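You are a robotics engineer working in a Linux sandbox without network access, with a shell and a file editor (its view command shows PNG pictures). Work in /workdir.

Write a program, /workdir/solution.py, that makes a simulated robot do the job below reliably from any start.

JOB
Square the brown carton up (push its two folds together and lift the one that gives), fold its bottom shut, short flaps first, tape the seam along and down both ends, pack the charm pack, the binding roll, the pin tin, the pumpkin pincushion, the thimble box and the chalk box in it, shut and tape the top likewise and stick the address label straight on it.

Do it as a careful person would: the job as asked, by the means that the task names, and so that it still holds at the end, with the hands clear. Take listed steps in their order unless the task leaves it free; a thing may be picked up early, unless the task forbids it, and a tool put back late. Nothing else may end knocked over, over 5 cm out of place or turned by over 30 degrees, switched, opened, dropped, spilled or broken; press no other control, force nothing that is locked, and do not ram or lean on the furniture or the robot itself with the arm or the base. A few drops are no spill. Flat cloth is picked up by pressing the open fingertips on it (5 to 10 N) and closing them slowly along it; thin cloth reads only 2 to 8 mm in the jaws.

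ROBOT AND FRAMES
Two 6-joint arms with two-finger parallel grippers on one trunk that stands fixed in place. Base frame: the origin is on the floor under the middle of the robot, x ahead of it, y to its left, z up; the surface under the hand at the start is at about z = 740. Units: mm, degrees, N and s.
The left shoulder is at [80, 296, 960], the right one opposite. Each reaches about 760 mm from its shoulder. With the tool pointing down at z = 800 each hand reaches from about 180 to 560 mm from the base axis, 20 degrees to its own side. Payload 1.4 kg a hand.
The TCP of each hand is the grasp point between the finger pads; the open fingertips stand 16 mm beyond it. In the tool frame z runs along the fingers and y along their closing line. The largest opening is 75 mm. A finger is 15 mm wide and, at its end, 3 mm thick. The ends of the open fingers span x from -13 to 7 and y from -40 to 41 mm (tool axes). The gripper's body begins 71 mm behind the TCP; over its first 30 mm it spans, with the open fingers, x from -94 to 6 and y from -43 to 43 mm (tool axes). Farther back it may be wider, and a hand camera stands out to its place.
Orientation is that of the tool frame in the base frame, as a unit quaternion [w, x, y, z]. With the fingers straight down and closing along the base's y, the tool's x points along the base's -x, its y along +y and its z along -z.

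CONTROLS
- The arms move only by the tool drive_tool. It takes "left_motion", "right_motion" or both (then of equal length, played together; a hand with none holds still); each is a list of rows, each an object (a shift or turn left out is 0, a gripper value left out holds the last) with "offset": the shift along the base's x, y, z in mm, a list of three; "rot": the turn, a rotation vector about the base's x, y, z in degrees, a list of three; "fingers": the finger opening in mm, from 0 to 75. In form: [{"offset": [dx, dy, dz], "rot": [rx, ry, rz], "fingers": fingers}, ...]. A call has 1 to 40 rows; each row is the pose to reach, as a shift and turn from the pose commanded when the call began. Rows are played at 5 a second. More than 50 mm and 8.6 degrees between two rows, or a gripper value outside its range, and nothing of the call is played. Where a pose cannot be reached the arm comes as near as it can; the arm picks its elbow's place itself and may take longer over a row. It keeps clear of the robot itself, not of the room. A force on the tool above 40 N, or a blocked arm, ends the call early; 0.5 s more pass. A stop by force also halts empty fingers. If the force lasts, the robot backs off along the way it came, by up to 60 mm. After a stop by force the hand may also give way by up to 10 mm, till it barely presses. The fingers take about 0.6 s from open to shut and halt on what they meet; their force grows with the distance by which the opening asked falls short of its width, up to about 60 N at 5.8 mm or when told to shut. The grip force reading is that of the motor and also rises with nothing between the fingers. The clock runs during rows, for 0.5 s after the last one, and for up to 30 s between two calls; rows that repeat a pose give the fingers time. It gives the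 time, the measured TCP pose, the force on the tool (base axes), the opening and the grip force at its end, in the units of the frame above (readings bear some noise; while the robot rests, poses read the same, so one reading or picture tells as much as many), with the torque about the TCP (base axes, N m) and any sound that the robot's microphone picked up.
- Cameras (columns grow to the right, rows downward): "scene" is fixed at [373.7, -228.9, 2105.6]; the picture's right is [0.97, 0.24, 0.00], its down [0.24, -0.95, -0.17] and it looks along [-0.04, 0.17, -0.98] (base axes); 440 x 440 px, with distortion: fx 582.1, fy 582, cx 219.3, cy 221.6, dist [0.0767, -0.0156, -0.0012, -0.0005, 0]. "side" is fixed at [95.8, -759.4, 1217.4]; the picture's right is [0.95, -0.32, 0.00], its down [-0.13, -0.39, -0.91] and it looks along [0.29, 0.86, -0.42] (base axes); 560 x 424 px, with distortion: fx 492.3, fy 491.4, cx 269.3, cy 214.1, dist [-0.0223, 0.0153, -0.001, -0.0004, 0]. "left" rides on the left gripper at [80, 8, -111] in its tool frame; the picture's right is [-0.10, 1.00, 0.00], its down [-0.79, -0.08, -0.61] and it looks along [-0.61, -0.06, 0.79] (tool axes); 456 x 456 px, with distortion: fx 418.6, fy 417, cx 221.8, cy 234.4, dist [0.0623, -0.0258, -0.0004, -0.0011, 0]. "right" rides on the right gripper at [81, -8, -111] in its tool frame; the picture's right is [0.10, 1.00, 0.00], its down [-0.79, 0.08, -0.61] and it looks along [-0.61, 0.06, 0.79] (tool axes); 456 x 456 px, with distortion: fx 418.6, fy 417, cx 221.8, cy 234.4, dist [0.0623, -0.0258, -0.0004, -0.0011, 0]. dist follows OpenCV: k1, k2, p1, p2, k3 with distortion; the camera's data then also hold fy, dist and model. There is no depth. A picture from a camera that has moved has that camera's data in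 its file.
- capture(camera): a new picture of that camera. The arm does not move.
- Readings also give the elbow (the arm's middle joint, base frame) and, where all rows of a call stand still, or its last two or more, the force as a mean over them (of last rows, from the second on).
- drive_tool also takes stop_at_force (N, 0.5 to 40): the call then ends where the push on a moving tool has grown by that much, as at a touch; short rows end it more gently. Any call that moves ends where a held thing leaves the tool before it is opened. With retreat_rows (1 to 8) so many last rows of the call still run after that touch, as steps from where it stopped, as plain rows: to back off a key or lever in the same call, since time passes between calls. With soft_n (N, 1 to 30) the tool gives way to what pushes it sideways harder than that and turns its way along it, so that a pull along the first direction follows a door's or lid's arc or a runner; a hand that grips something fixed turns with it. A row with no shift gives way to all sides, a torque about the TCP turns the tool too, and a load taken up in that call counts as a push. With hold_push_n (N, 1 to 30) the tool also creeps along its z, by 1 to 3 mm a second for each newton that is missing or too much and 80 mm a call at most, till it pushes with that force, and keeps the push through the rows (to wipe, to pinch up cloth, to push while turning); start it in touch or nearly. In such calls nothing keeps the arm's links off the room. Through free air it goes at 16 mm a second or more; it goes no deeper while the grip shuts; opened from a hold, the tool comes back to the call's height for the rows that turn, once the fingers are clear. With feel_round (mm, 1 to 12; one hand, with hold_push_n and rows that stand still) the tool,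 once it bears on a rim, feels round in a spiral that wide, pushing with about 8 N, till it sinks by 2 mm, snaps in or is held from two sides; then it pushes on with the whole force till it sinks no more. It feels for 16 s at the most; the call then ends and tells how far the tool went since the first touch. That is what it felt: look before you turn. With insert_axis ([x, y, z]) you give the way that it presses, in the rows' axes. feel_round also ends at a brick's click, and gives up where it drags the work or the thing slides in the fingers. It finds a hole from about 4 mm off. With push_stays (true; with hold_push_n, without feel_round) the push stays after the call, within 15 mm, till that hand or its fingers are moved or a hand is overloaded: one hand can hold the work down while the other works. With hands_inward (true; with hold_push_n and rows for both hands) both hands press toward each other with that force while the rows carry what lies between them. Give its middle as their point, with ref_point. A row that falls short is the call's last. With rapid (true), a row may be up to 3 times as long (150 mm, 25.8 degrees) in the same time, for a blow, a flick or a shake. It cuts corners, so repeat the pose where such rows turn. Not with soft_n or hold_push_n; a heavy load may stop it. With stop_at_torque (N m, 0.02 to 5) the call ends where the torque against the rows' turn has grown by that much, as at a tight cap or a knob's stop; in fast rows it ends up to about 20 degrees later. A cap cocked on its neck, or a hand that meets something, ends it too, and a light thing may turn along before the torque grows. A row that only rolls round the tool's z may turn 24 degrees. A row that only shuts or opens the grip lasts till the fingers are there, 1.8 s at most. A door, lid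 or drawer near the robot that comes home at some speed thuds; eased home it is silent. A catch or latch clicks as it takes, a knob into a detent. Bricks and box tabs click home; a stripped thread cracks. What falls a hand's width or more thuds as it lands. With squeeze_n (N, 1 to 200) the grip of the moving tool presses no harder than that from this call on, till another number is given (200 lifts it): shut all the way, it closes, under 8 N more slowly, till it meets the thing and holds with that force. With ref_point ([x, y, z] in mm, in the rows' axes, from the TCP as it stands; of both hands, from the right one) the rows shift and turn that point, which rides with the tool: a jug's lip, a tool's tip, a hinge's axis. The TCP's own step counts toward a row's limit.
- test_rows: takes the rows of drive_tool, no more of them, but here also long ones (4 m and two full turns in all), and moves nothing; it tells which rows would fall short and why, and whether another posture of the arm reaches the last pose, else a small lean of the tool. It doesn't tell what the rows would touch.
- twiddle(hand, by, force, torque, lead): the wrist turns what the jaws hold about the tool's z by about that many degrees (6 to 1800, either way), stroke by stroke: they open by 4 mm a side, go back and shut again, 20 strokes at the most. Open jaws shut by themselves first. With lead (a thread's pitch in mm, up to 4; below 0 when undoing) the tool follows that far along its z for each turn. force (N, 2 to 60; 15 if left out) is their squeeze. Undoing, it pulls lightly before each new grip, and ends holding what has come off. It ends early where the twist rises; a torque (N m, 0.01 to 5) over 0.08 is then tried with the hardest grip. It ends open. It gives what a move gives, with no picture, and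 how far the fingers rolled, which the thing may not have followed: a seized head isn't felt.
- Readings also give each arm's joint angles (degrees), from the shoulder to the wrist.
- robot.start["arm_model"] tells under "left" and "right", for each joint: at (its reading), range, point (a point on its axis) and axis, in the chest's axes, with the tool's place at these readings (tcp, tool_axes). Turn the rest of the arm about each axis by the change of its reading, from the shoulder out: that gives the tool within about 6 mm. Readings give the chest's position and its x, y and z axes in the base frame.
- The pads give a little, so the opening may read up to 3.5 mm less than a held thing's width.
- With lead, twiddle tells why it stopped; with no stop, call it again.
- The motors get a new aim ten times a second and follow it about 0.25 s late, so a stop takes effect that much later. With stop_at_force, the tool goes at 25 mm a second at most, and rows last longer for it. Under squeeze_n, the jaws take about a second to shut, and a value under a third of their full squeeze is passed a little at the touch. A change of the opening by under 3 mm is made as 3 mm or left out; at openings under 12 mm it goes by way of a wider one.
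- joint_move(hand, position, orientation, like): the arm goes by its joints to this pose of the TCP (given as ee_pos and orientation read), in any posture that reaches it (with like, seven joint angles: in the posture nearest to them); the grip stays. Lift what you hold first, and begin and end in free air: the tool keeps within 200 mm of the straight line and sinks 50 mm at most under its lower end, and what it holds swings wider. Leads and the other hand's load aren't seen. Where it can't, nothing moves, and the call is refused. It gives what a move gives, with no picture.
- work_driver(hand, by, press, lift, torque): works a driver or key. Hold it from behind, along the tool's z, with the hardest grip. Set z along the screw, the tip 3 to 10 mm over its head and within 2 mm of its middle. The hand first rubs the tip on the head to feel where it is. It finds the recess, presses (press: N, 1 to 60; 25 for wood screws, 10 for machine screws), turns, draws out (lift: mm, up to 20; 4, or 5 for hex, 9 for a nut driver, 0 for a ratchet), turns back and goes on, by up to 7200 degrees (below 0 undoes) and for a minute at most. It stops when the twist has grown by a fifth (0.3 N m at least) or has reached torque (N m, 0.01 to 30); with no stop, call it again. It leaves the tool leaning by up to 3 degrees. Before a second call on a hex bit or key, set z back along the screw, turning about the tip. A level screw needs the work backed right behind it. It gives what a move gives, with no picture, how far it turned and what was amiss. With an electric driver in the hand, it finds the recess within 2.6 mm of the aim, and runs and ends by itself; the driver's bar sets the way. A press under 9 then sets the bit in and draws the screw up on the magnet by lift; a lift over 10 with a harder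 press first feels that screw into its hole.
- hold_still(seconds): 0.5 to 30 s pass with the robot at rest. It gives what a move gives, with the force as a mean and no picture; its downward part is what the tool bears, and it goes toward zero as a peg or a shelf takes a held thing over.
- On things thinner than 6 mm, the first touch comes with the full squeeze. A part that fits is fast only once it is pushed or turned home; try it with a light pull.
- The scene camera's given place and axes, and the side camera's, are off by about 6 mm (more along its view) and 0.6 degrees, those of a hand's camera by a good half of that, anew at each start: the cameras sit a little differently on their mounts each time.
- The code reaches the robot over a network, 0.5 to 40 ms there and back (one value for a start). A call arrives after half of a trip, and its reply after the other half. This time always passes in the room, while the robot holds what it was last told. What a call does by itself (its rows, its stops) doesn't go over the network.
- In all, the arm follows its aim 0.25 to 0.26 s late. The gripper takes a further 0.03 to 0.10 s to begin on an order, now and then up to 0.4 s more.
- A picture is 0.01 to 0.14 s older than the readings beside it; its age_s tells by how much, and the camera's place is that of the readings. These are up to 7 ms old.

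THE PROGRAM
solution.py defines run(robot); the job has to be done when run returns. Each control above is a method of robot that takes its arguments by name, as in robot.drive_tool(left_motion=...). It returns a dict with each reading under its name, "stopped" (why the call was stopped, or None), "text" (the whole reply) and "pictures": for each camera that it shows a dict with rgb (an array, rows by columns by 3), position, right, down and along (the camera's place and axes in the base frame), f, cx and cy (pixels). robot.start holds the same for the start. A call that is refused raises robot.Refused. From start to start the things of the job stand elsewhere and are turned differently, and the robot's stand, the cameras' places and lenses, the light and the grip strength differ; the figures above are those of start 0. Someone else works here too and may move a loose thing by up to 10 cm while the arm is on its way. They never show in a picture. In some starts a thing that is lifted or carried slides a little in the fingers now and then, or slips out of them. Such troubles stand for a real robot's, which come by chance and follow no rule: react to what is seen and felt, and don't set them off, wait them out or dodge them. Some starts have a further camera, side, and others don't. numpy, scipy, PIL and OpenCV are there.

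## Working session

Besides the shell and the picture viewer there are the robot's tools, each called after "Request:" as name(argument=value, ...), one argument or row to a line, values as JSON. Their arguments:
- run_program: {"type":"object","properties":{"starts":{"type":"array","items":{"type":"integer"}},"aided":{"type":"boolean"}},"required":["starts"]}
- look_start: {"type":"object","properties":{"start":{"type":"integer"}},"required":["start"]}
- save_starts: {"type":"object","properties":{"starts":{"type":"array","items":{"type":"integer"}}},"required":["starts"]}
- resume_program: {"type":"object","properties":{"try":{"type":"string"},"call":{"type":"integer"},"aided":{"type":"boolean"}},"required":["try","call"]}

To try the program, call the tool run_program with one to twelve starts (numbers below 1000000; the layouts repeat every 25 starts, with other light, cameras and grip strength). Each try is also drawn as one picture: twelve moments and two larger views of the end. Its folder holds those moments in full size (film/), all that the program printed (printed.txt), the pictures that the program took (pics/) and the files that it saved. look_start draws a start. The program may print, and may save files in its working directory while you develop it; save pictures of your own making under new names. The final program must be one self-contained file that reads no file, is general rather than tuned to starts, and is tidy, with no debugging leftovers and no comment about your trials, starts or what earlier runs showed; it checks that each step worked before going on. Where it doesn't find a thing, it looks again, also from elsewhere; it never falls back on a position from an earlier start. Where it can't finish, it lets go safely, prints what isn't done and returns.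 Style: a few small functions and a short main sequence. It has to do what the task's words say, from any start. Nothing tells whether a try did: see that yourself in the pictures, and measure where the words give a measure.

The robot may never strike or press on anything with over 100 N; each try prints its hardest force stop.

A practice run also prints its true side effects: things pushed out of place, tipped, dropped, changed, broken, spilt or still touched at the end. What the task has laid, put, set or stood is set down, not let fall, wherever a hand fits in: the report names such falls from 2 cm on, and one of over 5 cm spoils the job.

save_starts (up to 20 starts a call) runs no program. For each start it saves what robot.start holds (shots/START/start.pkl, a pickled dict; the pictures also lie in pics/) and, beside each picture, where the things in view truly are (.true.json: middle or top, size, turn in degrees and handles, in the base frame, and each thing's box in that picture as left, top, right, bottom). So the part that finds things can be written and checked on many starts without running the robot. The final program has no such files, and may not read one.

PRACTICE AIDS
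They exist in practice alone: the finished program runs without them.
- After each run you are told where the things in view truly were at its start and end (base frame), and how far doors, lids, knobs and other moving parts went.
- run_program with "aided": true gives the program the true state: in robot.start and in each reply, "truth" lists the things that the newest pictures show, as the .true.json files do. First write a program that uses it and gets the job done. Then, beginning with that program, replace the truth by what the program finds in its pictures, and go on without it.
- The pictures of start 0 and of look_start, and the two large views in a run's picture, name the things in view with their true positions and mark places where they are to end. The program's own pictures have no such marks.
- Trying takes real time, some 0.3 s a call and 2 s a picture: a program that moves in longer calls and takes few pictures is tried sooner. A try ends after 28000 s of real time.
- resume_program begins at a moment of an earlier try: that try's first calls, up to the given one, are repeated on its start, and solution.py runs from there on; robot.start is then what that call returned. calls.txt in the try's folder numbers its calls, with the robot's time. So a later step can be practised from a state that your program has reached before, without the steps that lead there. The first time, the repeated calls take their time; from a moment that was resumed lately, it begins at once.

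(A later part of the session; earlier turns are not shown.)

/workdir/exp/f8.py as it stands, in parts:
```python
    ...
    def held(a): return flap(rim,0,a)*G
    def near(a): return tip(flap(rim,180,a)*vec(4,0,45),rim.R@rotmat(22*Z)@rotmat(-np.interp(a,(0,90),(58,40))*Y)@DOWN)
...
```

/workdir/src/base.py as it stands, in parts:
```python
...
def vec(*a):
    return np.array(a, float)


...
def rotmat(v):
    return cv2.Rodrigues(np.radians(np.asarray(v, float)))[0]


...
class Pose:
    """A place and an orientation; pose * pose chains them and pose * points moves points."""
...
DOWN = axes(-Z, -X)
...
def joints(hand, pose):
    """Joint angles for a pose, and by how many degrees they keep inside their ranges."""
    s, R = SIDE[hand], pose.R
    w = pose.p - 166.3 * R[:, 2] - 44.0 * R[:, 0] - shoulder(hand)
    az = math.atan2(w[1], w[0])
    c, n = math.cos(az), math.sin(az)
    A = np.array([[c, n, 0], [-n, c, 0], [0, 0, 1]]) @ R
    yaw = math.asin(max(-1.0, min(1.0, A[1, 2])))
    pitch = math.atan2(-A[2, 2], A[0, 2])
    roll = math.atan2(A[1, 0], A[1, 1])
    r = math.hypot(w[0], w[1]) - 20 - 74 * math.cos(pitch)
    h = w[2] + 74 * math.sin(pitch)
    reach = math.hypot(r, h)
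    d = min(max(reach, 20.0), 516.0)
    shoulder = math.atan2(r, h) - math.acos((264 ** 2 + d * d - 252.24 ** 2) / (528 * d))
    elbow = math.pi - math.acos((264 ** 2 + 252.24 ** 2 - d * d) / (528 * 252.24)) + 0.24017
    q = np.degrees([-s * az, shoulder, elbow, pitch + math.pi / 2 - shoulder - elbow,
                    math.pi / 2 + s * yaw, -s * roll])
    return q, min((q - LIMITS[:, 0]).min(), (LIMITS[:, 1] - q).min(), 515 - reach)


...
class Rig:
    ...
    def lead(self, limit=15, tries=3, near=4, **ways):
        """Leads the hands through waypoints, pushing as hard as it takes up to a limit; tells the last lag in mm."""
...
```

```bash
cd /workdir; cat src/plan.py src/dev.py; cat mk lg crop; cat exp/lib1.py exp/f8.py
```

```text
# ---------------------------------------------------------------- keeping clear

class Block:
    """A box-shaped obstacle."""

    def __init__(self, pose, size):
        self.pose, self.half = pose, np.asarray(size, float) / 2


def upright(p, yaw=0.0):
    return Pose(p, rotmat(yaw * Z))


def tip(p, R):
    """The tool pose with these axes whose fingertips are at p."""
    return Pose(p - 16 * R[:, 2], R)


@functools.cache
def gripper_balls(width):
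    """Balls (x, y, z, radius) that fill the gripper in tool axes, the fingertips first."""
    finger = ((16, 2, (-5, 4)), (0, 4.5, (-19, -8, 2)), (-18, 7.5, (-32, -16, -1)), (-34, 10, (-52, -28, -4)), (-52, 12, (-84, -58, -32, -6)))
    balls = [(x, s * (width / 2 + r), z, r) for z, r, xs in finger for x in xs for s in (1, -1)]
    balls += [(x, y, -68, 13) for x in (-82, -57, -32, -7) for y in (-31, 0, 31)]
    balls += [(-44, 0, z, 31) for z in (-95, -120, -145, -170)]
    return np.array(balls + [(x, 0, -117, 8) for x in (0, 20, 40, 60)] + [(88, 0, -113, 22)], float)


def arm_balls(arm, pose, width):
    """Balls that fill the gripper, the wrist and the arm, and last what it holds."""
    s, q = SIDE[arm.name], joints(arm.name, pose)[0]
    out = vec(cos(q[0]), -s * sin(q[0]), 0)
    pitch = q[1:4].sum() - 90
    ahead, above = out * cos(pitch) - Z * sin(pitch), out * sin(pitch) + Z * cos(pitch)
    wrist = pose * vec(-44, 0, -166.3)
    root = shoulder(arm.name) + 20 * out
    elbow = root + 264 * (out * sin(q[1]) + Z * cos(q[1]))
    shares = np.array([[0], [0.2], [0.4], [0.6], [0.8]])
    links = np.vstack([wrist + 40 * above, wrist + 80 * above, wrist - 37 * ahead,
                       (wrist - 74 * ahead) * (1 - shares) + elbow * shares, elbow * (1 - shares) + root * shares])
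    balls = gripper_balls(round(width))
    return (np.vstack([pose * balls[:, :3], links, pose * arm.held[:, :3]]),
            np.concatenate([balls[:, 3], np.full(len(links), 38), arm.held[:, 3]]))


def distances(points, blocks):
    """Signed distance from each point to the nearest block."""
    p, R, half = (np.array(a) for a in zip(*((b.pose.p, b.pose.R, b.half) for b in blocks)))
    d = np.abs((points - p[:, None]) @ R) - half[:, None]
    return (np.linalg.norm(np.maximum(d, 0), axis=2) + np.minimum(d.max(2), 0)).min(0)


def between(one, other):
    """The gap between two sets of balls."""
    return (cdist(one[0], other[0]) - one[1][:, None] - other[1]).min()


BODY = [Block(Pose((55, 300 * s, 870)), (115, 115, 260)) for s in (1, -1)] + [Block(Pose((-40, 0, 1200)), (160, 160, 1000))]


def gap(arm, pose, width, blocks, touched=(), other=None):
    """The millimetres that an arm keeps from everything; its fingertips may meet the table and what is touched."""
    points, radii = balls = arm_balls(arm, pose, width)
    gaps = [(points[10:, 2] - radii[10:]).min() - TABLE, (distances(points[:56], BODY) - radii[:56]).min()]
    if blocks:
        gaps.append((distances(points, blocks) - radii).min())
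    if touched:
        gaps.append((distances(points[16:], touched) - radii[16:]).min())
    if other:
        gaps.append(between(balls, other) - 10)
    return min(gaps)


def room(arm, pose, *surroundings):
    """The least that a pose leaves to spare, in degrees of a joint or in millimetres."""
    margin = arm.margin(pose)
    return margin - 50 if margin < 0 else min(margin, gap(arm, pose, *surroundings))


def route(start, end, spare):
    """Joint angles that lead from start to end and keep clear, grown as a tree from either end."""
    ends = [(q, spare(q) - 2) for q in (start, end)]

    def free(a, b):
        steps = np.linspace(a, b, 2 + int(np.abs(b - a).max() / 2))
        return all(spare(q) >= min(20, *(least + norm(q - e) / 2 for e, least in ends)) for q in steps[::-1])

    if free(start, end):
        return [start, end]
    trees, rng = ([[start]], [[end]]), np.random.default_rng(0)
    for k in range(1500):
        mine, theirs = trees[k % 2], trees[1 - k % 2]
        way = mine[int(len(mine) * rng.random() ** 2)]
        q = np.clip(way[-1] + rng.normal(0, 1, 6) * rng.uniform(5, 30), LIMITS[:, 0] + 8, LIMITS[:, 1] - 8)
        if free(way[-1], q):
            mine.append(way + [q])
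            near = min(theirs, key=lambda w: norm(w[-1] - q))
            if free(q, near[-1]):
                return (mine[-1] + near[::-1])[::-1 if k % 2 else 1]
    raise Failed("no free way for the arm")


def travel(g, hand, goal, width=None):
    """Takes a hand to a pose, clear of everything, and sets its fingers."""
    arm, other = g.arms[hand], g.arms[OTHER[hand]]
    if width is not None and width < arm.width - 5:
        g.grip(**{hand: width})
    blocks, other = g.blocks(), arm_balls(other, other.pose, other.width)

    def spare(q):
        pose = forward(hand, q)[0]
        sound = norm(joints(hand, pose)[0] - q) < 1 and norm((pose * vec(-44, 0, -166) - shoulder(hand))[:2]) > 70
        return gap(arm, arm.true(pose), max(arm.width, width or 0), blocks, (), other) if sound else -np.inf

    if arm.margin(goal) < -5 or spare(arm.angles(goal)) < 0:
        raise Failed(f"the {hand} hand cannot get to {np.round(goal.p)}")
    way = route(arm.angles(arm.goal), arm.angles(goal), spare)
    return g.play({hand: [(arm.true(forward(hand, q)[0]), 0 * Z) for q in way[1:]]}, None if width is None else {hand: width})


def best(options, rate):
    """The option whose worst rating is highest, and that rating; rate yields an option's ratings one by one."""
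    winner, record = None, -np.inf
    for option in options:
        worst = np.inf
        for rating in rate(option):
            worst = min(worst, rating)
            if worst <= record:
                break
        else:
            winner, record = option, worst
    return winner, record

import pickle, re
np.set_printoptions(precision=1, suppress=True, linewidth=200)
_LOG = open('log.txt', 'w') if __name__ != 'x' else None
def log(*a):
    print(*a, file=_LOG, flush=True)
def tape_up(robot):
    orig = robot.drive_tool
    class P:
        n = 0; g = None
        def __getattr__(s, k):
            f = getattr(robot, k)
            if k in ('start', 'Refused'): return f
            def call(**kw):
                keep(P.g) if P.g else 0
                r = f(**kw); P.n += 1
                odd = [l for l in r['text'].split('\n') if not l.startswith(('t:', 'left_', 'right_', 'chest', 'left joints', 'right joints', 'taken', 'truth'))]
                if odd or r['stopped']: log('  #%d' % P.n, k, r['stopped'], odd)
                return r
            return call
    return P()
def dev0(robot):
    g = Rig(tape_up(robot))
    g.fixed = {'scene': vec(1.98+3,.21-2.5,-.03,-.13,-.37,.07), 'side': vec(-1.74+3,-.21-2.5,-1.1,-.02,.3,.17)}
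    g.left.errors = vec(-.34,.5,.42,2.96,-.21,1.16, 13.15+3,4.59-2.5,8.8, 1.55,.39,-3.66,.01,-.08,0)
    g.right.errors = vec(-.64,.2,-.5,-3.4,-3.81,-.8, -17.5+1.5,-4.29-2.5,9, -7.3,4.06,1.,.14,.16,-.17)
    g.T = {}; g.pics = []; g.rec = []
    for a in g.arms.values(): a.goal = a.pose
    resume(g)
    return g
SHORT = {'brown carton': 'box'}
def snap(g, *cams, tag='', show=('brown carton',)):
    seen = {}
    for c in cams:
        r = g.robot.capture(camera=c)
        p = dict(r['pictures'][c]); p['name'] = c
        cam = Pose(p['position'], np.column_stack([p['right'], p['down'], p['along']]))
        if c in SIDE:
            a = g.arms[c]; rel = a.read.inv() * cam
            cam = a.pose * Pose(rel.p + a.errors[9:12], rotmat(a.errors[12:]) @ rel.R); p['tcp'] = (a.pose.p, a.pose.R)
        else: cam = Pose(cam.p + g.fixed[c][:3], rotmat(g.fixed[c][3:]) @ cam.R)
        p['position'] = cam.p; p['right'], p['down'], p['along'] = cam.R.T
        p['hands'] = {h: (m.pose.p, m.pose.R, m.width) for h, m in g.arms.items()}; p['truth'] = r.get('truth'); p['tag'] = tag
        g.pics.append(p)
        seen.update({t['name']: t for t in r.get('truth', [])})
    pickle.dump(g.pics, open('pics.pkl', 'wb'))
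    state(g, tag, seen, show)
def state(g, tag='', seen=None, show=('brown carton',)):
    seen = seen or {t['name']: t for t in g.reply.get('truth', [])}
    g.T.update(seen)
    g.rec.append(dict(n=type(g.robot).n, tag=tag, reply={k: v for k, v in g.reply.items() if k != 'pictures'}, seen=seen, **{h: dict(aim=joints(h, m.aim)[0], read=joints(h, m.read)[0], pose=(m.pose.p, m.pose.R), goal=(m.goal.p, m.goal.R), push=m.push) for h, m in g.arms.items()}))
    pickle.dump(g.rec, open('rec.pkl', 'wb'))
    o = []
    for n, t in sorted(seen.items()):
        if 'now' in t: o.append(''.join(w[0] for w in n.split()[2:]).upper().replace('F', 'f', 0)[:2] + '=%d' % t['now'])
        elif n in show: o.append('%s%s y%d t%d' % (n.split()[-1], np.array(t['centre'], int), t['yaw'], t['tilt']))
    a = ' | '.join('%s %s e%s F%s w%.0f' % (h[0], np.round(m.pose.p).astype(int), np.round(m.pose.p - m.goal.p).astype(int), np.round(m.force).astype(int), m.width) for h, m in g.arms.items())
    old = getattr(g, 'said', []); g.said = o
    log('#%d' % type(g.robot).n, tag, re.sub(r'\[ +', '[', re.sub(' +', ' ', a)), ' '.join(x for x in o if x not in old and not x.endswith(('=0', '=1'))))

import base64, io
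RESUME = None
_ST = open('states.bin', 'wb')
class _Pk(pickle.Pickler):
    def persistent_id(s, o):
        if type(o).__module__ == Pose.__module__ and not isinstance(o, type): return (type(o).__name__, dict(o.__dict__))
class _Up(pickle.Unpickler):
    def persistent_load(s, i):
        o = globals()[i[0]].__new__(globals()[i[0]]); o.__dict__.update(i[1]); return o
def keep(g):
    b = io.BytesIO()
    _Pk(b).dump(({h: dict(a.__dict__) for h, a in g.arms.items()}, {k: v for k, v in g.__dict__.items() if k not in ('robot', 'arms', 'left', 'right', 'reply', 'pics', 'rec')}))
    pickle.dump((type(g.robot).n, b.getvalue()), _ST); _ST.flush()
def resume(g):
    P = type(g.robot); P.g = g
    if RESUME:
        P.n = RESUME[0]
        arms, rest = _Up(io.BytesIO(base64.b64decode(RESUME[1]))).load()
        for h, d in arms.items(): g.arms[h].__dict__.update(d)
        g.__dict__.update(rest)
def looking(hand, target, direction, far, side=-X):
    """tool pose whose camera looks along direction at target; the fingers are opposite to side"""
    R = axes(direction, side) @ rotmat(26 * Y)
    return Pose(np.array(target) - unit(direction) * far - R @ vec(80, 8 * SIDE[hand], -111), R)
#!/usr/bin/env python3
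# mk files... [@run:call]
import sys,pickle,base64,glob,os,py_compile
os.chdir('/workdir')
fs=[a for a in sys.argv[1:] if a[0]!='@']
s=''.join(open(f).read() for f in ['src/base.py','src/plan.py','src/dev.py']+fs)
for a in sys.argv[1:]:
    if a[0]=='@':
        r,c,*k=a[1:].split(':'); d=glob.glob(f'runs/{r}*')[0]; f=open(d+'/states.bin','rb'); S={}
        try:
            while 1: n,b=pickle.load(f); S[n]=b
        except EOFError: pass
        s+='\nRESUME = (%s, %r)\n'%(c,base64.b64encode(S[int((k or [c])[0])])); print(d)
open('solution.py','w').write(s); py_compile.compile('solution.py',doraise=True)
#!/bin/bash
cd /workdir; R=$(ls -dt runs/*/ | head -1); echo $R; cat $R/log.txt
#!/usr/bin/env python3
# crop glob x y w h scale cols : crops of the newest run's pictures -> v/a.png
import sys,glob,os,cv2,numpy as np
os.chdir('/workdir'); R=sorted(glob.glob('runs/*/'),key=os.path.getmtime)[-1]
x,y,w,h=map(int,sys.argv[2:6]); s=float(sys.argv[6]); c=int(sys.argv[7]); skip=int(sys.argv[8]) if len(sys.argv)>8 else 1
o=[]
for f in sorted(glob.glob(R+'pics/'+sys.argv[1]+'.png'))[skip:]:
    i=cv2.resize(cv2.imread(f)[y:y+h,x:x+w],None,fx=s,fy=s,interpolation=cv2.INTER_CUBIC if s>1 else cv2.INTER_AREA); i=(255*(i/255)**.7).astype('uint8')
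    cv2.putText(i,f.split('/')[-1][:-4],(3,12),0,.4,(0,255,255)); o.append(i)
while len(o)%c:o.append(o[0]*0)
cv2.imwrite('v/a.png',np.vstack([np.hstack(o[i:i+c]) for i in range(0,len(o),c)]))

def way(*L): return {h:[l[h] for l in L] for h in SIDE}
def attitudes(hand, p, tilts=(10,22,34,46,58,68), turns=range(-90,91,30), rolls=range(-100,101,20)):
    az = heading(p - vec(60,300*SIDE[hand],0))
    return [rotmat((az+t)*Z) @ rotmat(-a*Y) @ rotmat((r-t)*Z) @ DOWN for a in tilts for t in turns for r in rolls]
def hinge(rim, d):
    """frame on a flap's crease: x outward, z up; d = 0, 180 long flaps; 90, 270 short"""
    return rim * upright((0,0,0), d) * Pose((101,0,-4) if d % 180 else (71,0,0))
def flap(rim, d, a): return hinge(rim,d) * Pose(R=rotmat(-a*Y))
def flap_block(rim, d, a): return Block(flap(rim,d,a)*Pose(35*Z), (4, 136 if d % 180 else 196, 70))
def carton_blocks(rim, short, long):
    h=rim.p[2]-TABLE
    return [Block(rim*Pose(-h/2*Z),(146,206,h))]+[flap_block(rim,d,short if d%180 else long) for d in (0,90,180,270)]
def pair(g, spots, scenes, width=0):
    """spots: hand -> points; scenes: per point (blocks, touched)"""
    good={}
    for h in SIDE:
        r=[(best([R],lambda R:(room(g.arms[h],tip(p,R),width,*s) for p,s in zip(spots[h],scenes)))[1],k,R) for k,R in enumerate(attitudes(h,spots[h][0]))]
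        good[h]=[(v,R,arm_balls(g.arms[h],tip(spots[h][-2],R),width)) for v,k,R in sorted(r,reverse=True)[:60]]
    def rate(o):
        yield o[0][0]; yield o[1][0]
        yield between(o[0][2],o[1][2])*.5
    o,r=best(itertools.product(good['left'],good['right']),rate)
    return dict(left=o[0][1],right=o[1][1]),r
def fold_pair(g, rim, ds, others, end, M, offs=(-40,0,40)):
    def rad(a): return np.interp(a,(0,90),(52,45))
    def spot(d,a,off): return flap(rim,d,a)*vec(5,off*(1 if d==ds['left'] else -1),rad(a))
    A=(-25,0,30,60,90,end)
    scenes=[([flap_block(rim,d+90,others) for d in ds.values()] if others<45 else [],[flap_block(rim,d,max(a,0)) for d in ds.values()]+[flap_block(rim,d,180) for d in (0,90,180,270)]) for a in A]
    r,off,R=max(((r,off,R) for off in offs for R,r in [pair(g,{h:[spot(d,a,off) for a in A] for h,d in ds.items()},scenes)]),key=lambda x:x[0])
    log('fold',r,off,[(R[h][:,2],R[h][:,0]) for h in R])
    def at(a,dz=0): return {h:tip(spot(d,a,off)+dz*Z,R[h]) for h,d in ds.items()}
    for h in SIDE: travel(g,h,at(-25,30)[h],0); state(g,'came')
    g.move(**at(-20),speed=80); g.move(**at(0),speed=80); snap(g,'left',tag='a0')
    for a0,a1 in((0,15),(15,30),(30,60),(60,90),(90,end)):
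        g.play({h:[(at(a)[h],-flap(rim,d,a).R[:,0]*min(a/15,1)*M/rad(a)) for a in np.linspace(a0,a1,7)[1:]] for h,d in ds.items()}); state(g,'a%d'%a1)
    snap(g,'side')
    g.move(**way(at(end),at(90),at(60),at(30,10),at(0,50)),speed=100); state(g,'free')
def true_rim(g, z=912):
    snap(g,'side',tag='look')
    t=g.T['brown carton']; a=g.T['brown carton right wall']['now']; y=t['yaw']
    return upright(vec(*t['centre'][:2],z)+71.5*vec(cos(y+a),sin(y+a),0),y+90)
def run(robot):
    g = dev0(robot)
    rim=true_rim(g)
    R=rim.R@rotmat(-90*Z)@rotmat(-58*Y)@DOWN
    G=flap(rim,0,0).inv()*tip(flap(rim,0,0)*vec(0,70,48),R)
    def held(a): return flap(rim,0,a)*G
    def near(a): return tip(flap(rim,180,a)*vec(4,0,45),rim.R@rotmat(22*Z)@rotmat(-np.interp(a,(0,90),(58,40))*Y)@DOWN)
    g.things['carton']=carton_blocks(rim,90,0); g.things['carton'][1]=flap_block(rim,0,45)
    travel(g,'right',near(-25),0); g.move(right=near(0),speed=80); state(g,'n0')
    for a in(15,30,50,70,90):
        g.lead(right=[near(a)]); state(g,'n%d'%a)
    g.play(dict(left=[(held(a),-4*Z) for a in np.linspace(42,70,6)])); snap(g,'side',tag='g70')
    g.play(dict(left=[(held(a),-1*Z) for a in np.linspace(70,35,6)])); g.grip(left=24)
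    g.move(left=g.left.goal*Pose(-50*Z),speed=80); state(g,'gone')
    g.move(right=[near(70),near(45),near(40)+50*Z],speed=80)
    g.move(right=g.right.goal+rim.R@vec(-20,-120,0))
    rim=true_rim(g); g.left.point=vec(0,0,16)
    R=rim.R@rotmat(-85*Z)@rotmat(-50*Y)@DOWN
    def both(z): return tip(rim*vec(z/9,72,z),R)
    g.things['carton']=carton_blocks(rim,90,40)
    travel(g,'left',both(70),75)
    g.move(left=both(42))
    for z in (30,15,3): g.lead(left=[both(z)],limit=25,near=2); state(g,'z%d'%z)
    snap(g,'side',tag='shut')
    keep(g)
```

```bash
cd /workdir; python - <<'E'
s=open('src/base.py').read()
s=s.replace("    shoulder = math.atan2(r, h) - math.acos","    lift = math.atan2(r, h) - math.acos")
s=s.replace("q = np.degrees([-s * az, shoulder, elbow, pitch + math.pi / 2 - shoulder - elbow,","q = np.degrees([-s * az, lift, elbow, pitch + math.pi / 2 - lift - elbow,")
open('src/base.py','w').write(s)
exec(s+open('src/plan.py').read())
print(joints('left',Pose((313,241,955),DOWN)))
E
./mk exp/lib1.py exp/f8.py @034:108
```

```text
(array([ 11.23571518,   6.95911858, 102.89042082,  70.1504606 ,
        90.        ,  11.23571518]), np.float64(17.849539401254034))
runs/034_start0
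```

Request:
resume_program(
  try="034_start0",
  call=108,
  aided=true,
)

```text
start 0: the program ran to its end; ended at 285 s after 30 calls; force stops 0; side effects: order carton left bottom is still touched; order carton back bottom is still touched; picture: runs/037_start0/film.png
truly, at the start (base frame, mm): brown carton middle [348.0, -25.0, 742.0], turned -90.0 degrees; charm pack middle [253.0, 155.0, 752.0], turned -90.0 degrees; brown carton inside top [303.0, -25.0, 813.0], turned -90.0 degrees; binding roll middle [266.0, 282.0, 759.0], turned 173.0 degrees; pin tin middle [343.0, 155.0, 750.0], turned -90.0 degrees; pumpkin pincushion middle [458.0, 222.0, 756.0], turned -61.0 degrees; thimble box middle [541.0, 300.0, 756.0], turned -100.0 degrees; chalk box middle [433.0, 312.0, 750.0], turned -172.0 degrees; address label middle [531.0, 205.0, 815.0], turned -90.0 degrees; brown carton left bottom flap middle [266.0, 5.0, 748.0], turned to 0.0 degrees (shut 90.0, open 0.0); brown carton front bottom flap middle [262.0, -25.0, 742.0], turned to 0.0 degrees (shut 90.0, open 0.0); brown carton left wall middle [348.0, 5.0, 748.0], turned to 2.0 degrees (shut 90.0, open 0.0); brown carton back bottom flap middle [262.0, -165.0, 751.0], turned to 0.0 degrees (shut 90.0, open 0.0); brown carton left top flap middle [430.0, 5.0, 748.0], turned to 0.0 degrees (shut 90.0, open 0.0); brown carton back wall middle [348.0, -165.0, 751.0], turned to 178.0 degrees (shut 90.0, open 0.0); brown carton front top flap middle [434.0, -25.0, 742.0], turned to 0.0 degrees (shut 90.0, open 0.0)
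truly, at the end (base frame, mm): brown carton middle [420.0, -57.0, 860.0], turned -33.0 degrees; charm pack middle [253.0, 161.0, 752.0], turned -90.0 degrees; brown carton inside top [458.0, 3.0, 905.0], turned -33.0 degrees; binding roll middle [266.0, 282.0, 759.0], turned 173.0 degrees; pin tin middle [343.0, 155.0, 750.0], turned -90.0 degrees; pumpkin pincushion middle [458.0, 222.0, 756.0], turned -61.0 degrees; thimble box middle [541.0, 300.0, 756.0], turned -100.0 degrees; chalk box middle [433.0, 312.0, 750.0], turned -172.0 degrees; address label middle [531.0, 205.0, 815.0], turned -90.0 degrees; brown carton left bottom flap middle [403.0, 38.0, 912.0], turned to 83.0 degrees (shut 90.0, open 0.0); brown carton left wall middle [374.0, 58.0, 860.0], turned to 88.6 degrees (shut 90.0, open 0.0); brown carton front bottom flap middle [419.0, -57.0, 946.0], turned to 0.3 degrees (shut 90.0, open 0.0); brown carton back bottom flap middle [491.0, 50.0, 945.0], turned to 23.9 degrees (shut 90.0, open 0.0); brown carton back wall middle [500.0, 63.0, 862.0], turned to 91.4 degrees (shut 90.0, open 0.0); brown carton right bottom flap middle [515.0, -33.0, 910.0], turned to 85.4 degrees (shut 90.0, open 0.0); brown carton left top flap middle [375.0, 58.0, 778.0], turned to 1.1 degrees (shut 90.0, open 0.0)
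truly, parts that move: brown carton left bottom flap turns from 90 (shut) to 0 (open) degrees: 0 at the start, 0 to 85.1 on the way, 83 at the end; brown carton front bottom flap turns from 90 (shut) to 0 (open) degrees: 0 at the start, -1.5 to 8.8 on the way, 0.3 at the end; brown carton left wall turns from 90 (shut) to 0 (open) degrees: 2 at the start, 2 to 88.6 on the way, 88.6 at the end; brown carton back bottom flap turns from 90 (shut) to 0 (open) degrees: 0 at the start, 0 to 52.3 on the way, 23.9 at the end; brown carton left top flap turns from 90 (shut) to 0 (open) degrees: 0 at the start, 0 to 1.2 on the way, 1.1 at the end; brown carton back wall turns from 90 (shut) to 0 (open) degrees: 178 at the start, 91.4 to 178 on the way, 91.4 at the end; brown carton front top flap turns from 90 (shut) to 0 (open) degrees: 0 at the start, -41.8 to 1.2 on the way, -15.6 at the end; brown carton right bottom flap turns from 90 (shut) to 0 (open) degrees: 88.5 at the start, 85.4 to 88.7 on the way, 85.4 at the end
```

```bash
cd /workdir; ./lg; ./crop '*side' 150 40 300 300 1.1 4 1
```

```text
runs/037_start0/
#109 look l [415 20 948] e[-2 1 -6] F[3 -2 12] w3 | r [394 -90 1017] e[1 0 -3] F[-2 -1 -4] w75 
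#112 n0 l [415 20 948] e[-3 0 -6] F[3 -1 12] w3 | r [316 -88 962] e[-3 0 -3] F[0 -2 0] w0 carton[333 -77 861] y-78 t90
#115 n15 l [418 24 948] e[1 4 -6] F[4 -2 12] w3 | r [331 -84 966] e[0 1 0] F[-4 -2 1] w0 carton[344 -81 864] y-74 t90 FB=6
#117 n30 l [422 29 948] e[5 9 -6] F[5 -1 9] w4 | r [342 -83 963] e[0 -1 0] F[-5 -2 2] w0 carton[354 -82 868] y-71 t91 BB=45 FB=8 LB=84
#119 n50 l [428 36 947] e[11 17 -7] F[7 -1 9] w4 | r [353 -81 952] e[-2 -1 -2] F[-7 -4 2] w0 carton[366 -78 871] y-68 t92 BB=47
#121 n70 l [433 44 946] e[16 24 -8] F[7 -1 10] w4 | r [364 -80 941] e[-1 -3 -1] F[-8 -4 0] w0 carton[376 -72 872] y-65 t93 BB=48 FB=4
#122 n90 l [436 48 945] e[19 28 -9] F[7 0 8] w5 | r [370 -75 931] e[0 1 3] F[-11 -4 0] w0 carton[383 -68 869] y-64 t92
#124 g70 l [434 55 963] e[30 34 32] F[6 5 13] w3 | r [373 -75 930] e[3 1 2] F[-9 -4 -1] w0 carton[418 -51 862] y-60 t73 BB=52 FB=2 FT=-41 LB=85
#127 gone l [406 68 980] e[6 4 0] F[1 0 0] w24 | r [399 -66 950] e[29 9 22] F[-3 -2 -1] w0 carton[427 -54 863] y-26 t85 BB=36 FT=-15 LB=82
#130 look l [405 66 979] e[4 2 -1] F[2 0 0] w24 | r [356 -203 1010] e[1 0 1] F[1 0 0] w0 carton[416 -63 860] y-31 t85 BB=30 LB=80 RB=87
#133 z30 l [385 42 952] e[0 0 0] F[0 0 0] w75 | r [356 -203 1010] e[1 0 1] F[0 0 0] w0 carton[416 -54 860] y-33 t89 BB=25 LB=78
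#134 z15 l [384 41 938] e[1 0 1] F[-1 0 2] w74 | r [356 -203 1010] e[1 0 1] F[1 1 0] w0 carton[417 -54 860] y-33 t89
#137 z3 l [385 36 930] e[2 -3 4] F[0 0 3] w74 | r [355 -202 1010] e[1 0 1] F[0 1 0] w0 carton[420 -57 860] y-33 t89 BB=23 BW=91 LB=83 LW=88 RB=85
#138 shut l [385 36 930] e[2 -3 4] F[0 0 3] w74 | r [355 -202 1010] e[1 0 1] F[0 1 0] w0 
```

View /workdir/v/a.png

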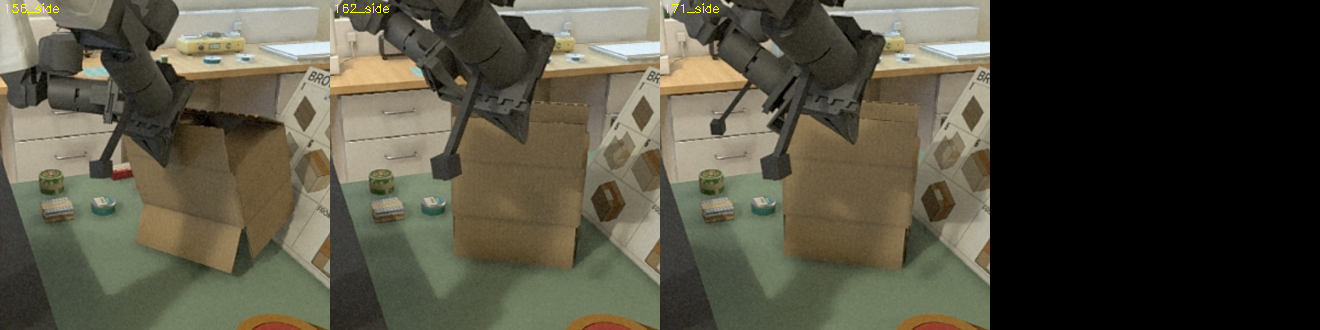

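```bash
cd /workdir; python - <<'E'
s=open('exp/f8.py').read()
s=s.replace("vec(4,0,45),rim.R@rotmat(22*Z)","vec(4,50,np.interp(a,(0,90),(56,42))),rim.R@rotmat(28*Z)")
s=s.replace("g.lead(right=[near(a)]); state","g.lead(right=[near(a)],left=[held(46)]); state")
open('exp/f8.py','w').write(s)
E
./mk exp/lib1.py exp/f8.py @034:108
```

```text
runs/034_start0
```

Request:
resume_program(
  try="034_start0",
  call=108,
  aided=true,
)

```text
start 0: the program ran to its end; ended at 290 s after 37 calls; force stops 0; side effects: order carton back is still touched; order carton left bottom is still touched; order carton back bottom is still touched; picture: runs/038_start0/film.png
truly, at the start (base frame, mm): brown carton middle [348.0, -25.0, 742.0], turned -90.0 degrees; charm pack middle [253.0, 155.0, 752.0], turned -90.0 degrees; brown carton inside top [303.0, -25.0, 813.0], turned -90.0 degrees; binding roll middle [266.0, 282.0, 759.0], turned 173.0 degrees; pin tin middle [343.0, 155.0, 750.0], turned -90.0 degrees; pumpkin pincushion middle [458.0, 222.0, 756.0], turned -61.0 degrees; thimble box middle [541.0, 300.0, 756.0], turned -100.0 degrees; chalk box middle [433.0, 312.0, 750.0], turned -172.0 degrees; address label middle [531.0, 205.0, 815.0], turned -90.0 degrees; brown carton left bottom flap middle [266.0, 5.0, 748.0], turned to 0.0 degrees (shut 90.0, open 0.0); brown carton front bottom flap middle [262.0, -25.0, 742.0], turned to 0.0 degrees (shut 90.0, open 0.0); brown carton left wall middle [348.0, 5.0, 748.0], turned to 2.0 degrees (shut 90.0, open 0.0); brown carton back bottom flap middle [262.0, -165.0, 751.0], turned to 0.0 degrees (shut 90.0, open 0.0); brown carton left top flap middle [430.0, 5.0, 748.0], turned to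 0.0 degrees (shut 90.0, open 0.0); brown carton back wall middle [348.0, -165.0, 751.0], turned to 178.0 degrees (shut 90.0, open 0.0); brown carton front top flap middle [434.0, -25.0, 742.0], turned to 0.0 degrees (shut 90.0, open 0.0)
truly, at the end (base frame, mm): brown carton middle [379.0, -85.0, 861.0], turned -34.0 degrees; charm pack middle [253.0, 161.0, 752.0], turned -90.0 degrees; brown carton inside top [419.0, -25.0, 906.0], turned -34.0 degrees; binding roll middle [266.0, 282.0, 759.0], turned 173.0 degrees; pin tin middle [343.0, 155.0, 750.0], turned -90.0 degrees; pumpkin pincushion middle [458.0, 222.0, 756.0], turned -61.0 degrees; thimble box middle [541.0, 300.0, 756.0], turned -100.0 degrees; chalk box middle [433.0, 312.0, 750.0], turned -172.0 degrees; address label middle [531.0, 205.0, 815.0], turned -90.0 degrees; brown carton left bottom flap middle [366.0, 9.0, 910.0], turned to 86.9 degrees (shut 90.0, open 0.0); brown carton left wall middle [338.0, 30.0, 861.0], turned to 87.2 degrees (shut 90.0, open 0.0); brown carton back bottom flap middle [454.0, 14.0, 942.0], turned to 33.8 degrees (shut 90.0, open 0.0); brown carton back wall middle [465.0, 31.0, 861.0], turned to 92.8 degrees (shut 90.0, open 0.0); brown carton front bottom flap middle [379.0, -84.0, 948.0], turned to 0.4 degrees (shut 90.0, open 0.0); brown carton left top flap middle [338.0, 30.0, 779.0], turned to 0.9 degrees (shut 90.0, open 0.0); brown carton right bottom flap middle [477.0, -63.0, 909.0], turned to 88.2 degrees (shut 90.0, open 0.0)
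truly, parts that move: brown carton left bottom flap turns from 90 (shut) to 0 (open) degrees: 0 at the start, 0 to 87.4 on the way, 86.9 at the end; brown carton front bottom flap turns from 90 (shut) to 0 (open) degrees: 0 at the start, -1.5 to 8.5 on the way, 0.4 at the end; brown carton left wall turns from 90 (shut) to 0 (open) degrees: 2 at the start, 2 to 87.8 on the way, 87.2 at the end; brown carton back bottom flap turns from 90 (shut) to 0 (open) degrees: 0 at the start, 0 to 70 on the way, 33.8 at the end; brown carton left top flap turns from 90 (shut) to 0 (open) degrees: 0 at the start, 0 to 0.9 on the way, 0.9 at the end; brown carton back wall turns from 90 (shut) to 0 (open) degrees: 178 at the start, 92.2 to 178 on the way, 92.8 at the end; brown carton front top flap turns from 90 (shut) to 0 (open) degrees: 0 at the start, 0 to 0 on the way, 0 at the end; brown carton right bottom flap turns from 90 (shut) to 0 (open) degrees: 88.5 at the start, 88.1 to 89.1 on the way, 88.2 at the end
```

```bash
cd /workdir; ./lg; ./crop '*side' 150 40 300 300 1.1 4 1
```

```text
runs/038_start0/
#109 look l [415 20 948] e[-2 1 -6] F[3 -2 12] w3 | r [394 -90 1017] e[1 0 -3] F[-2 -1 -4] w75 
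#112 n0 l [415 20 948] e[-2 0 -6] F[3 -1 12] w3 | r [327 -138 972] e[-4 0 -4] F[0 -1 0] w0 carton[333 -77 861] y-78 t90
#115 n15 l [417 26 947] e[1 3 -5] F[3 -2 10] w3 | r [345 -134 975] e[1 0 1] F[-4 -1 0] w0 carton[344 -78 865] y-74 t90 BB=47 FB=4 LB=84
#118 n30 l [420 28 947] e[4 5 -4] F[5 -1 8] w3 | r [355 -132 968] e[-1 0 0] F[-6 -2 1] w0 carton[351 -80 868] y-72 t91 BB=48 FB=7
#121 n50 l [422 31 949] e[6 7 -3] F[7 0 7] w5 | r [368 -130 957] e[-1 -2 0] F[-8 -4 0] w0 carton[363 -84 871] y-67 t91
#124 n70 l [419 28 948] e[3 5 -3] F[8 4 5] w6 | r [377 -127 942] e[0 0 0] F[-9 -4 1] w0 carton[370 -84 861] y-61 t90 FB=8
#127 n90 l [418 26 949] e[2 3 -2] F[8 7 4] w7 | r [375 -128 925] e[-3 -2 -4] F[-11 -6 1] w0 carton[369 -86 861] y-60 t90 FB=5
#129 g70 l [420 44 932] e[17 23 0] F[3 1 5] w4 | r [399 -117 942] e[21 9 14] F[-5 -3 0] w0 carton[388 -69 861] y-55 t90 BB=70 FB=2 LB=87 RB=89
#132 gone l [402 65 977] e[1 2 -3] F[1 -1 -1] w24 | r [415 -110 957] e[37 16 29] F[-2 -2 -1] w0 carton[382 -53 865] y-39 t87 BB=35 LB=81 RB=88
#135 look l [401 64 977] e[1 1 -3] F[0 0 -1] w24 | r [369 -251 1012] e[0 1 -1] F[-1 0 -1] w0 carton[379 -54 861] y-42 t86 BB=33 LB=80
#140 z30 l [368 55 951] e[0 1 -1] F[0 1 1] w75 | r [369 -251 1012] e[0 1 -1] F[0 0 -1] w0 carton[377 -68 861] y-38 t90 BB=34 LB=81
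#141 z15 l [366 54 938] e[-1 0 1] F[0 0 2] w75 | r [369 -251 1012] e[0 1 -1] F[-1 1 -1] w0 carton[379 -79 861] y-35 t90
#144 z3 l [369 50 929] e[2 -2 3] F[-1 2 4] w75 | r [369 -251 1012] e[0 1 -1] F[0 1 1] w0 carton[379 -85 861] y-34 t90 BB=33 LB=86
#145 shut l [369 50 929] e[2 -2 3] F[-1 2 4] w75 | r [369 -251 1012] e[0 1 -1] F[0 1 1] w0 
```

View /workdir/v/a.png

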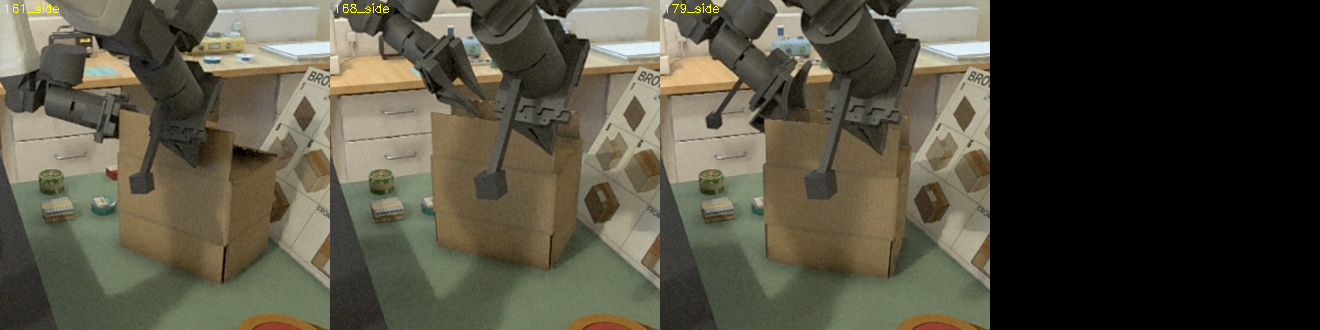

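```bash
cd /workdir; sed -i 's/vec(4,50,np.interp/vec(4,-55,np.interp/' exp/f8.py; ./mk exp/lib1.py exp/f8.py @034:108
```

```text
runs/034_start0
```

Request:
resume_program(
  try="034_start0",
  call=108,
  aided=true,
)

```text
start 0: the program ran to its end; ended at 297 s after 40 calls; force stops 0; side effects: order carton back bottom is still touched; order carton front bottom is still touched; picture: runs/039_start0/film.png
truly, at the start (base frame, mm): brown carton middle [348.0, -25.0, 742.0], turned -90.0 degrees; charm pack middle [253.0, 155.0, 752.0], turned -90.0 degrees; brown carton inside top [303.0, -25.0, 813.0], turned -90.0 degrees; binding roll middle [266.0, 282.0, 759.0], turned 173.0 degrees; pin tin middle [343.0, 155.0, 750.0], turned -90.0 degrees; pumpkin pincushion middle [458.0, 222.0, 756.0], turned -61.0 degrees; thimble box middle [541.0, 300.0, 756.0], turned -100.0 degrees; chalk box middle [433.0, 312.0, 750.0], turned -172.0 degrees; address label middle [531.0, 205.0, 815.0], turned -90.0 degrees; brown carton left bottom flap middle [266.0, 5.0, 748.0], turned to 0.0 degrees (shut 90.0, open 0.0); brown carton front bottom flap middle [262.0, -25.0, 742.0], turned to 0.0 degrees (shut 90.0, open 0.0); brown carton left wall middle [348.0, 5.0, 748.0], turned to 2.0 degrees (shut 90.0, open 0.0); brown carton back bottom flap middle [262.0, -165.0, 751.0], turned to 0.0 degrees (shut 90.0, open 0.0); brown carton left top flap middle [430.0, 5.0, 748.0], turned to 0.0 degrees (shut 90.0, open 0.0); brown carton back wall middle [348.0, -165.0, 751.0], turned to 178.0 degrees (shut 90.0, open 0.0); brown carton front top flap middle [434.0, -25.0, 742.0], turned to 0.0 degrees (shut 90.0, open 0.0)
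truly, at the end (base frame, mm): brown carton middle [293.0, -105.0, 862.0], turned -69.0 degrees; charm pack middle [253.0, 161.0, 752.0], turned -90.0 degrees; brown carton inside top [360.0, -78.0, 906.0], turned -69.0 degrees; binding roll middle [266.0, 282.0, 759.0], turned 173.0 degrees; pin tin middle [343.0, 155.0, 750.0], turned -90.0 degrees; pumpkin pincushion middle [458.0, 222.0, 756.0], turned -61.0 degrees; thimble box middle [541.0, 300.0, 756.0], turned -100.0 degrees; chalk box middle [433.0, 312.0, 750.0], turned -172.0 degrees; address label middle [531.0, 205.0, 815.0], turned -90.0 degrees; brown carton left bottom flap middle [336.0, -17.0, 909.0], turned to 89.3 degrees (shut 90.0, open 0.0); brown carton left wall middle [323.0, 16.0, 861.0], turned to 89.6 degrees (shut 90.0, open 0.0); brown carton back bottom flap middle [395.0, -65.0, 923.0], turned to 73.1 degrees (shut 90.0, open 0.0); brown carton front bottom flap middle [326.0, -92.0, 916.0], turned to 83.7 degrees (shut 90.0, open 0.0); brown carton right bottom flap middle [384.0, -140.0, 909.0], turned to 89.2 degrees (shut 90.0, open 0.0); brown carton back wall middle [427.0, -53.0, 862.0], turned to 90.4 degrees (shut 90.0, open 0.0); brown carton right wall middle [397.0, -173.0, 862.0], turned to 89.6 degrees (shut 90.0, open 0.0)
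truly, parts that move: brown carton left bottom flap turns from 90 (shut) to 0 (open) degrees: 0 at the start, 0 to 94.3 on the way, 89.3 at the end; brown carton front bottom flap turns from 90 (shut) to 0 (open) degrees: 0 at the start, -1.5 to 90.3 on the way, 83.7 at the end; brown carton left wall turns from 90 (shut) to 0 (open) degrees: 2 at the start, 2 to 90.8 on the way, 89.6 at the end; brown carton back bottom flap turns from 90 (shut) to 0 (open) degrees: 0 at the start, 0 to 73.1 on the way, 73.1 at the end; brown carton left top flap turns from 90 (shut) to 0 (open) degrees: 0 at the start, 0 to 0 on the way, 0 at the end; brown carton back wall turns from 90 (shut) to 0 (open) degrees: 178 at the start, 89.2 to 178 on the way, 90.4 at the end; brown carton front top flap turns from 90 (shut) to 0 (open) degrees: 0 at the start, -0.5 to 2.8 on the way, -0.3 at the end; brown carton right bottom flap turns from 90 (shut) to 0 (open) degrees: 88.5 at the start, 85.7 to 90 on the way, 89.2 at the end
```

```bash
cd /workdir; ./lg; ./crop '*side' 150 40 300 300 1.1 4 1
```

```text
runs/039_start0/
#109 look l [415 20 948] e[-2 1 -6] F[3 -2 12] w3 | r [394 -90 1017] e[1 0 -3] F[-2 -1 -4] w75 
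#113 n0 l [415 20 948] e[-3 0 -6] F[2 -1 12] w3 | r [305 -35 974] e[-3 0 -3] F[-1 -1 -1] w0 carton[332 -77 861] y-78 t90
#116 n15 l [418 27 946] e[2 3 -5] F[5 -2 9] w3 | r [322 -32 975] e[0 0 1] F[-3 -1 1] w0 carton[343 -77 865] y-75 t90 BB=48 FB=9 LB=84
#119 n30 l [416 26 947] e[1 3 -4] F[5 -1 8] w3 | r [339 -26 974] e[5 3 6] F[-6 -4 2] w0 carton[341 -79 865] y-76 t90 BW=91 FB=27 LB=85 LW=89 RB=87 RW=89
#122 n50 l [415 25 948] e[-1 1 -3] F[4 0 6] w3 | r [353 -25 961] e[6 1 5] F[-5 -1 4] w0 carton[338 -81 864] y-77 t90 BW=90 FB=51 LB=86 RB=86
#125 n70 l [413 22 948] e[-3 -1 -3] F[3 -1 7] w3 | r [358 -24 943] e[3 0 1] F[1 0 4] w0 carton[333 -82 863] y-78 t90 BB=47 BW=89 FB=76 LB=88 LW=90 RB=88 RW=90
#128 n90 l [416 24 949] e[0 1 -2] F[1 3 6] w3 | r [360 -20 937] e[4 3 9] F[-4 -7 10] w0 carton[335 -80 863] y-78 t90 FB=84 FT=2 LB=89 RB=89
#130 g70 l [408 24 931] e[4 3 0] F[4 0 5] w3 | r [355 -18 932] e[-1 5 4] F[-2 -3 10] w0 carton[339 -78 864] y-77 t90 BB=70 BW=90 FB=90 LB=90 LW=89 RB=90
#133 gone l [396 64 974] e[-4 1 -6] F[2 -2 -1] w24 | r [356 -16 925] e[0 7 -4] F[2 1 6] w0 carton[294 -98 861] y-69 t90 BB=25 BW=91 FB=68 LB=94 LW=88 RB=87 RW=88
#136 look l [396 64 975] e[-4 1 -5] F[-1 -1 0] w24 | r [348 -150 1014] e[1 -1 1] F[0 1 0] w0 carton[ 291 -104  861] y-68 t90 FB=49 LB=87 RB=85
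#141 z30 l [331 -5 960] e[3 -5 7] F[1 -2 5] w75 | r [348 -150 1014] e[1 -1 1] F[0 0 0] w0 carton[ 291 -105  862] y-68 t90 BB=46 BW=90 FB=55 LW=89 RB=86 RW=89
#144 z15 l [327 -5 943] e[0 -4 5] F[-1 0 10] w75 | r [348 -150 1013] e[1 -1 0] F[0 0 1] w0 carton[ 293 -105  861] y-69 t90 BB=68 FB=70 LB=88 RB=88
#147 z3 l [330 -6 934] e[5 -5 9] F[1 -1 12] w75 | r [348 -150 1013] e[1 -1 0] F[0 1 1] w0 carton[ 293 -105  862] y-69 t90 BB=73 FB=83 LB=89 RB=89
#148 shut l [330 -6 934] e[5 -5 9] F[1 -1 12] w75 | r [348 -150 1013] e[1 -1 0] F[0 1 1] w0 
```

View /workdir/v/a.png

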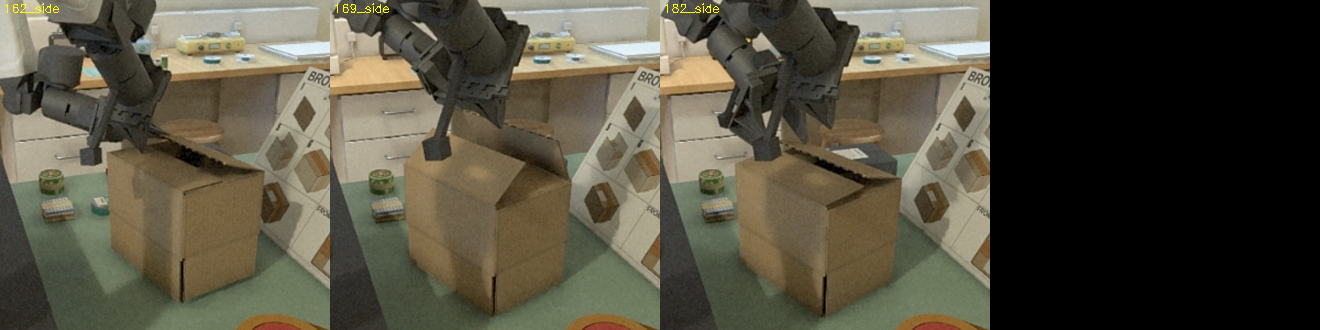

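```bash
cd /workdir; cat exp/t1.py; cat pl2.py | head -50
```

```text
def run(robot):
    g = dev0(robot)
    RL = axes(vec(0,-.6,-1), -X)
    def atl(*p): return Pose(vec(*p) - RL @ vec(0,0,16), RL)
    gun0 = Pose((382,-363,769), rotmat(10*Z))
    hold = Pose((-85,-17,0), DOWN)
    g.move(left=g.left.goal+60*Z)
    g.swing(left=atl(352,30,930), right=gun0*hold+140*Z, fingers=dict(left=0,right=55))
    g.move(right=gun0*hold+2*Z, speed=100); state(g,'at')
    g.grip(rows=4,right=0); state(g,'gripped')
    g.right.load=(3.5, hold.inv()*vec(20,-5,0))
    g.move(right=gun0*hold+60*Z, speed=60); snap(g,'side','right',tag='lifted')
    g.move(left=atl(352,30,888)); g.move(left=atl(352,30,888),push=dict(left=-8*Z)); state(g,'hold')
    roller=vec(141,-50,0); g.right.point=hold.inv()*roller
    def gun(x,y,a,z=815):
        R=rotmat(a*Z); return Pose(vec(x,y,z)-R@roller,R)*hold
    g.move(right=[gun(480,-260,40,830),gun(400,-200,75),gun(310,-170,110)]); snap(g,'side',tag='near')
    g.move(right=gun(310,-142,110),speed=40); state(g,'touch')
    g.move(right=gun(310,-142,110),push=dict(right=3*Y)); snap(g,'side',tag='press')
    for x in (325,340,355,370,385):
        g.move(right=gun(x,-143,110),push=dict(right=3*Y),speed=40); state(g,'x%d'%x)
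    snap(g,'side')
    g.move(right=gun(420,-175,110),speed=40); snap(g,'side','scene',tag='away')
    for a in (80,50,20,0,-20):
        g.move(right=gun(420,-175,a),speed=60); snap(g,'side',tag='a%d'%a)
    keep(g)
exec(open('src/base.py').read())
import itertools,functools
roller=vec(141,-50,0)
def gunpose(c,hd,s,z,gam):
    t=vec(cos(hd),sin(hd),0); u=-Z*cos(gam)-t*sin(gam); w=np.cross(Z,t); R=np.column_stack([u,np.cross(w,u),w])
    return Pose(vec(*c,z)+s*t-R@roller,R)
def m(h,c,hd,k,side,top):
    hold=Pose((-50 if side>0 else -85,-17,0),axes(vec(sin(k),0,-cos(k)),side*X))
    return min(joints(h,gunpose(c,hd,s,top+z,gam)*hold)[1] for s,z,gam in((-115,-45,-25),(-115,10,-15),(0,12,15),(112,12,45),(115,-50,55)))
H=range(0,360,20)
print(' '*24,' '.join('%6d'%h for h in H))
for h in('right','left'):
 for side in(1,-1):
  for c in((350,-30),(420,-60),(480,-60),(400,-160),(480,-160),(340,-270),(400,-270),(480,-270)):
    print('%5s %2d %14s'%(h,side,c),' '.join('%3d/%-2d'%b if b[0]>-5 else '     .' for hd in H for b in[max((round(min(m(h,c,hd,k,side,top) for top in(845,912))),k) for k in range(0,71,10))]))
```

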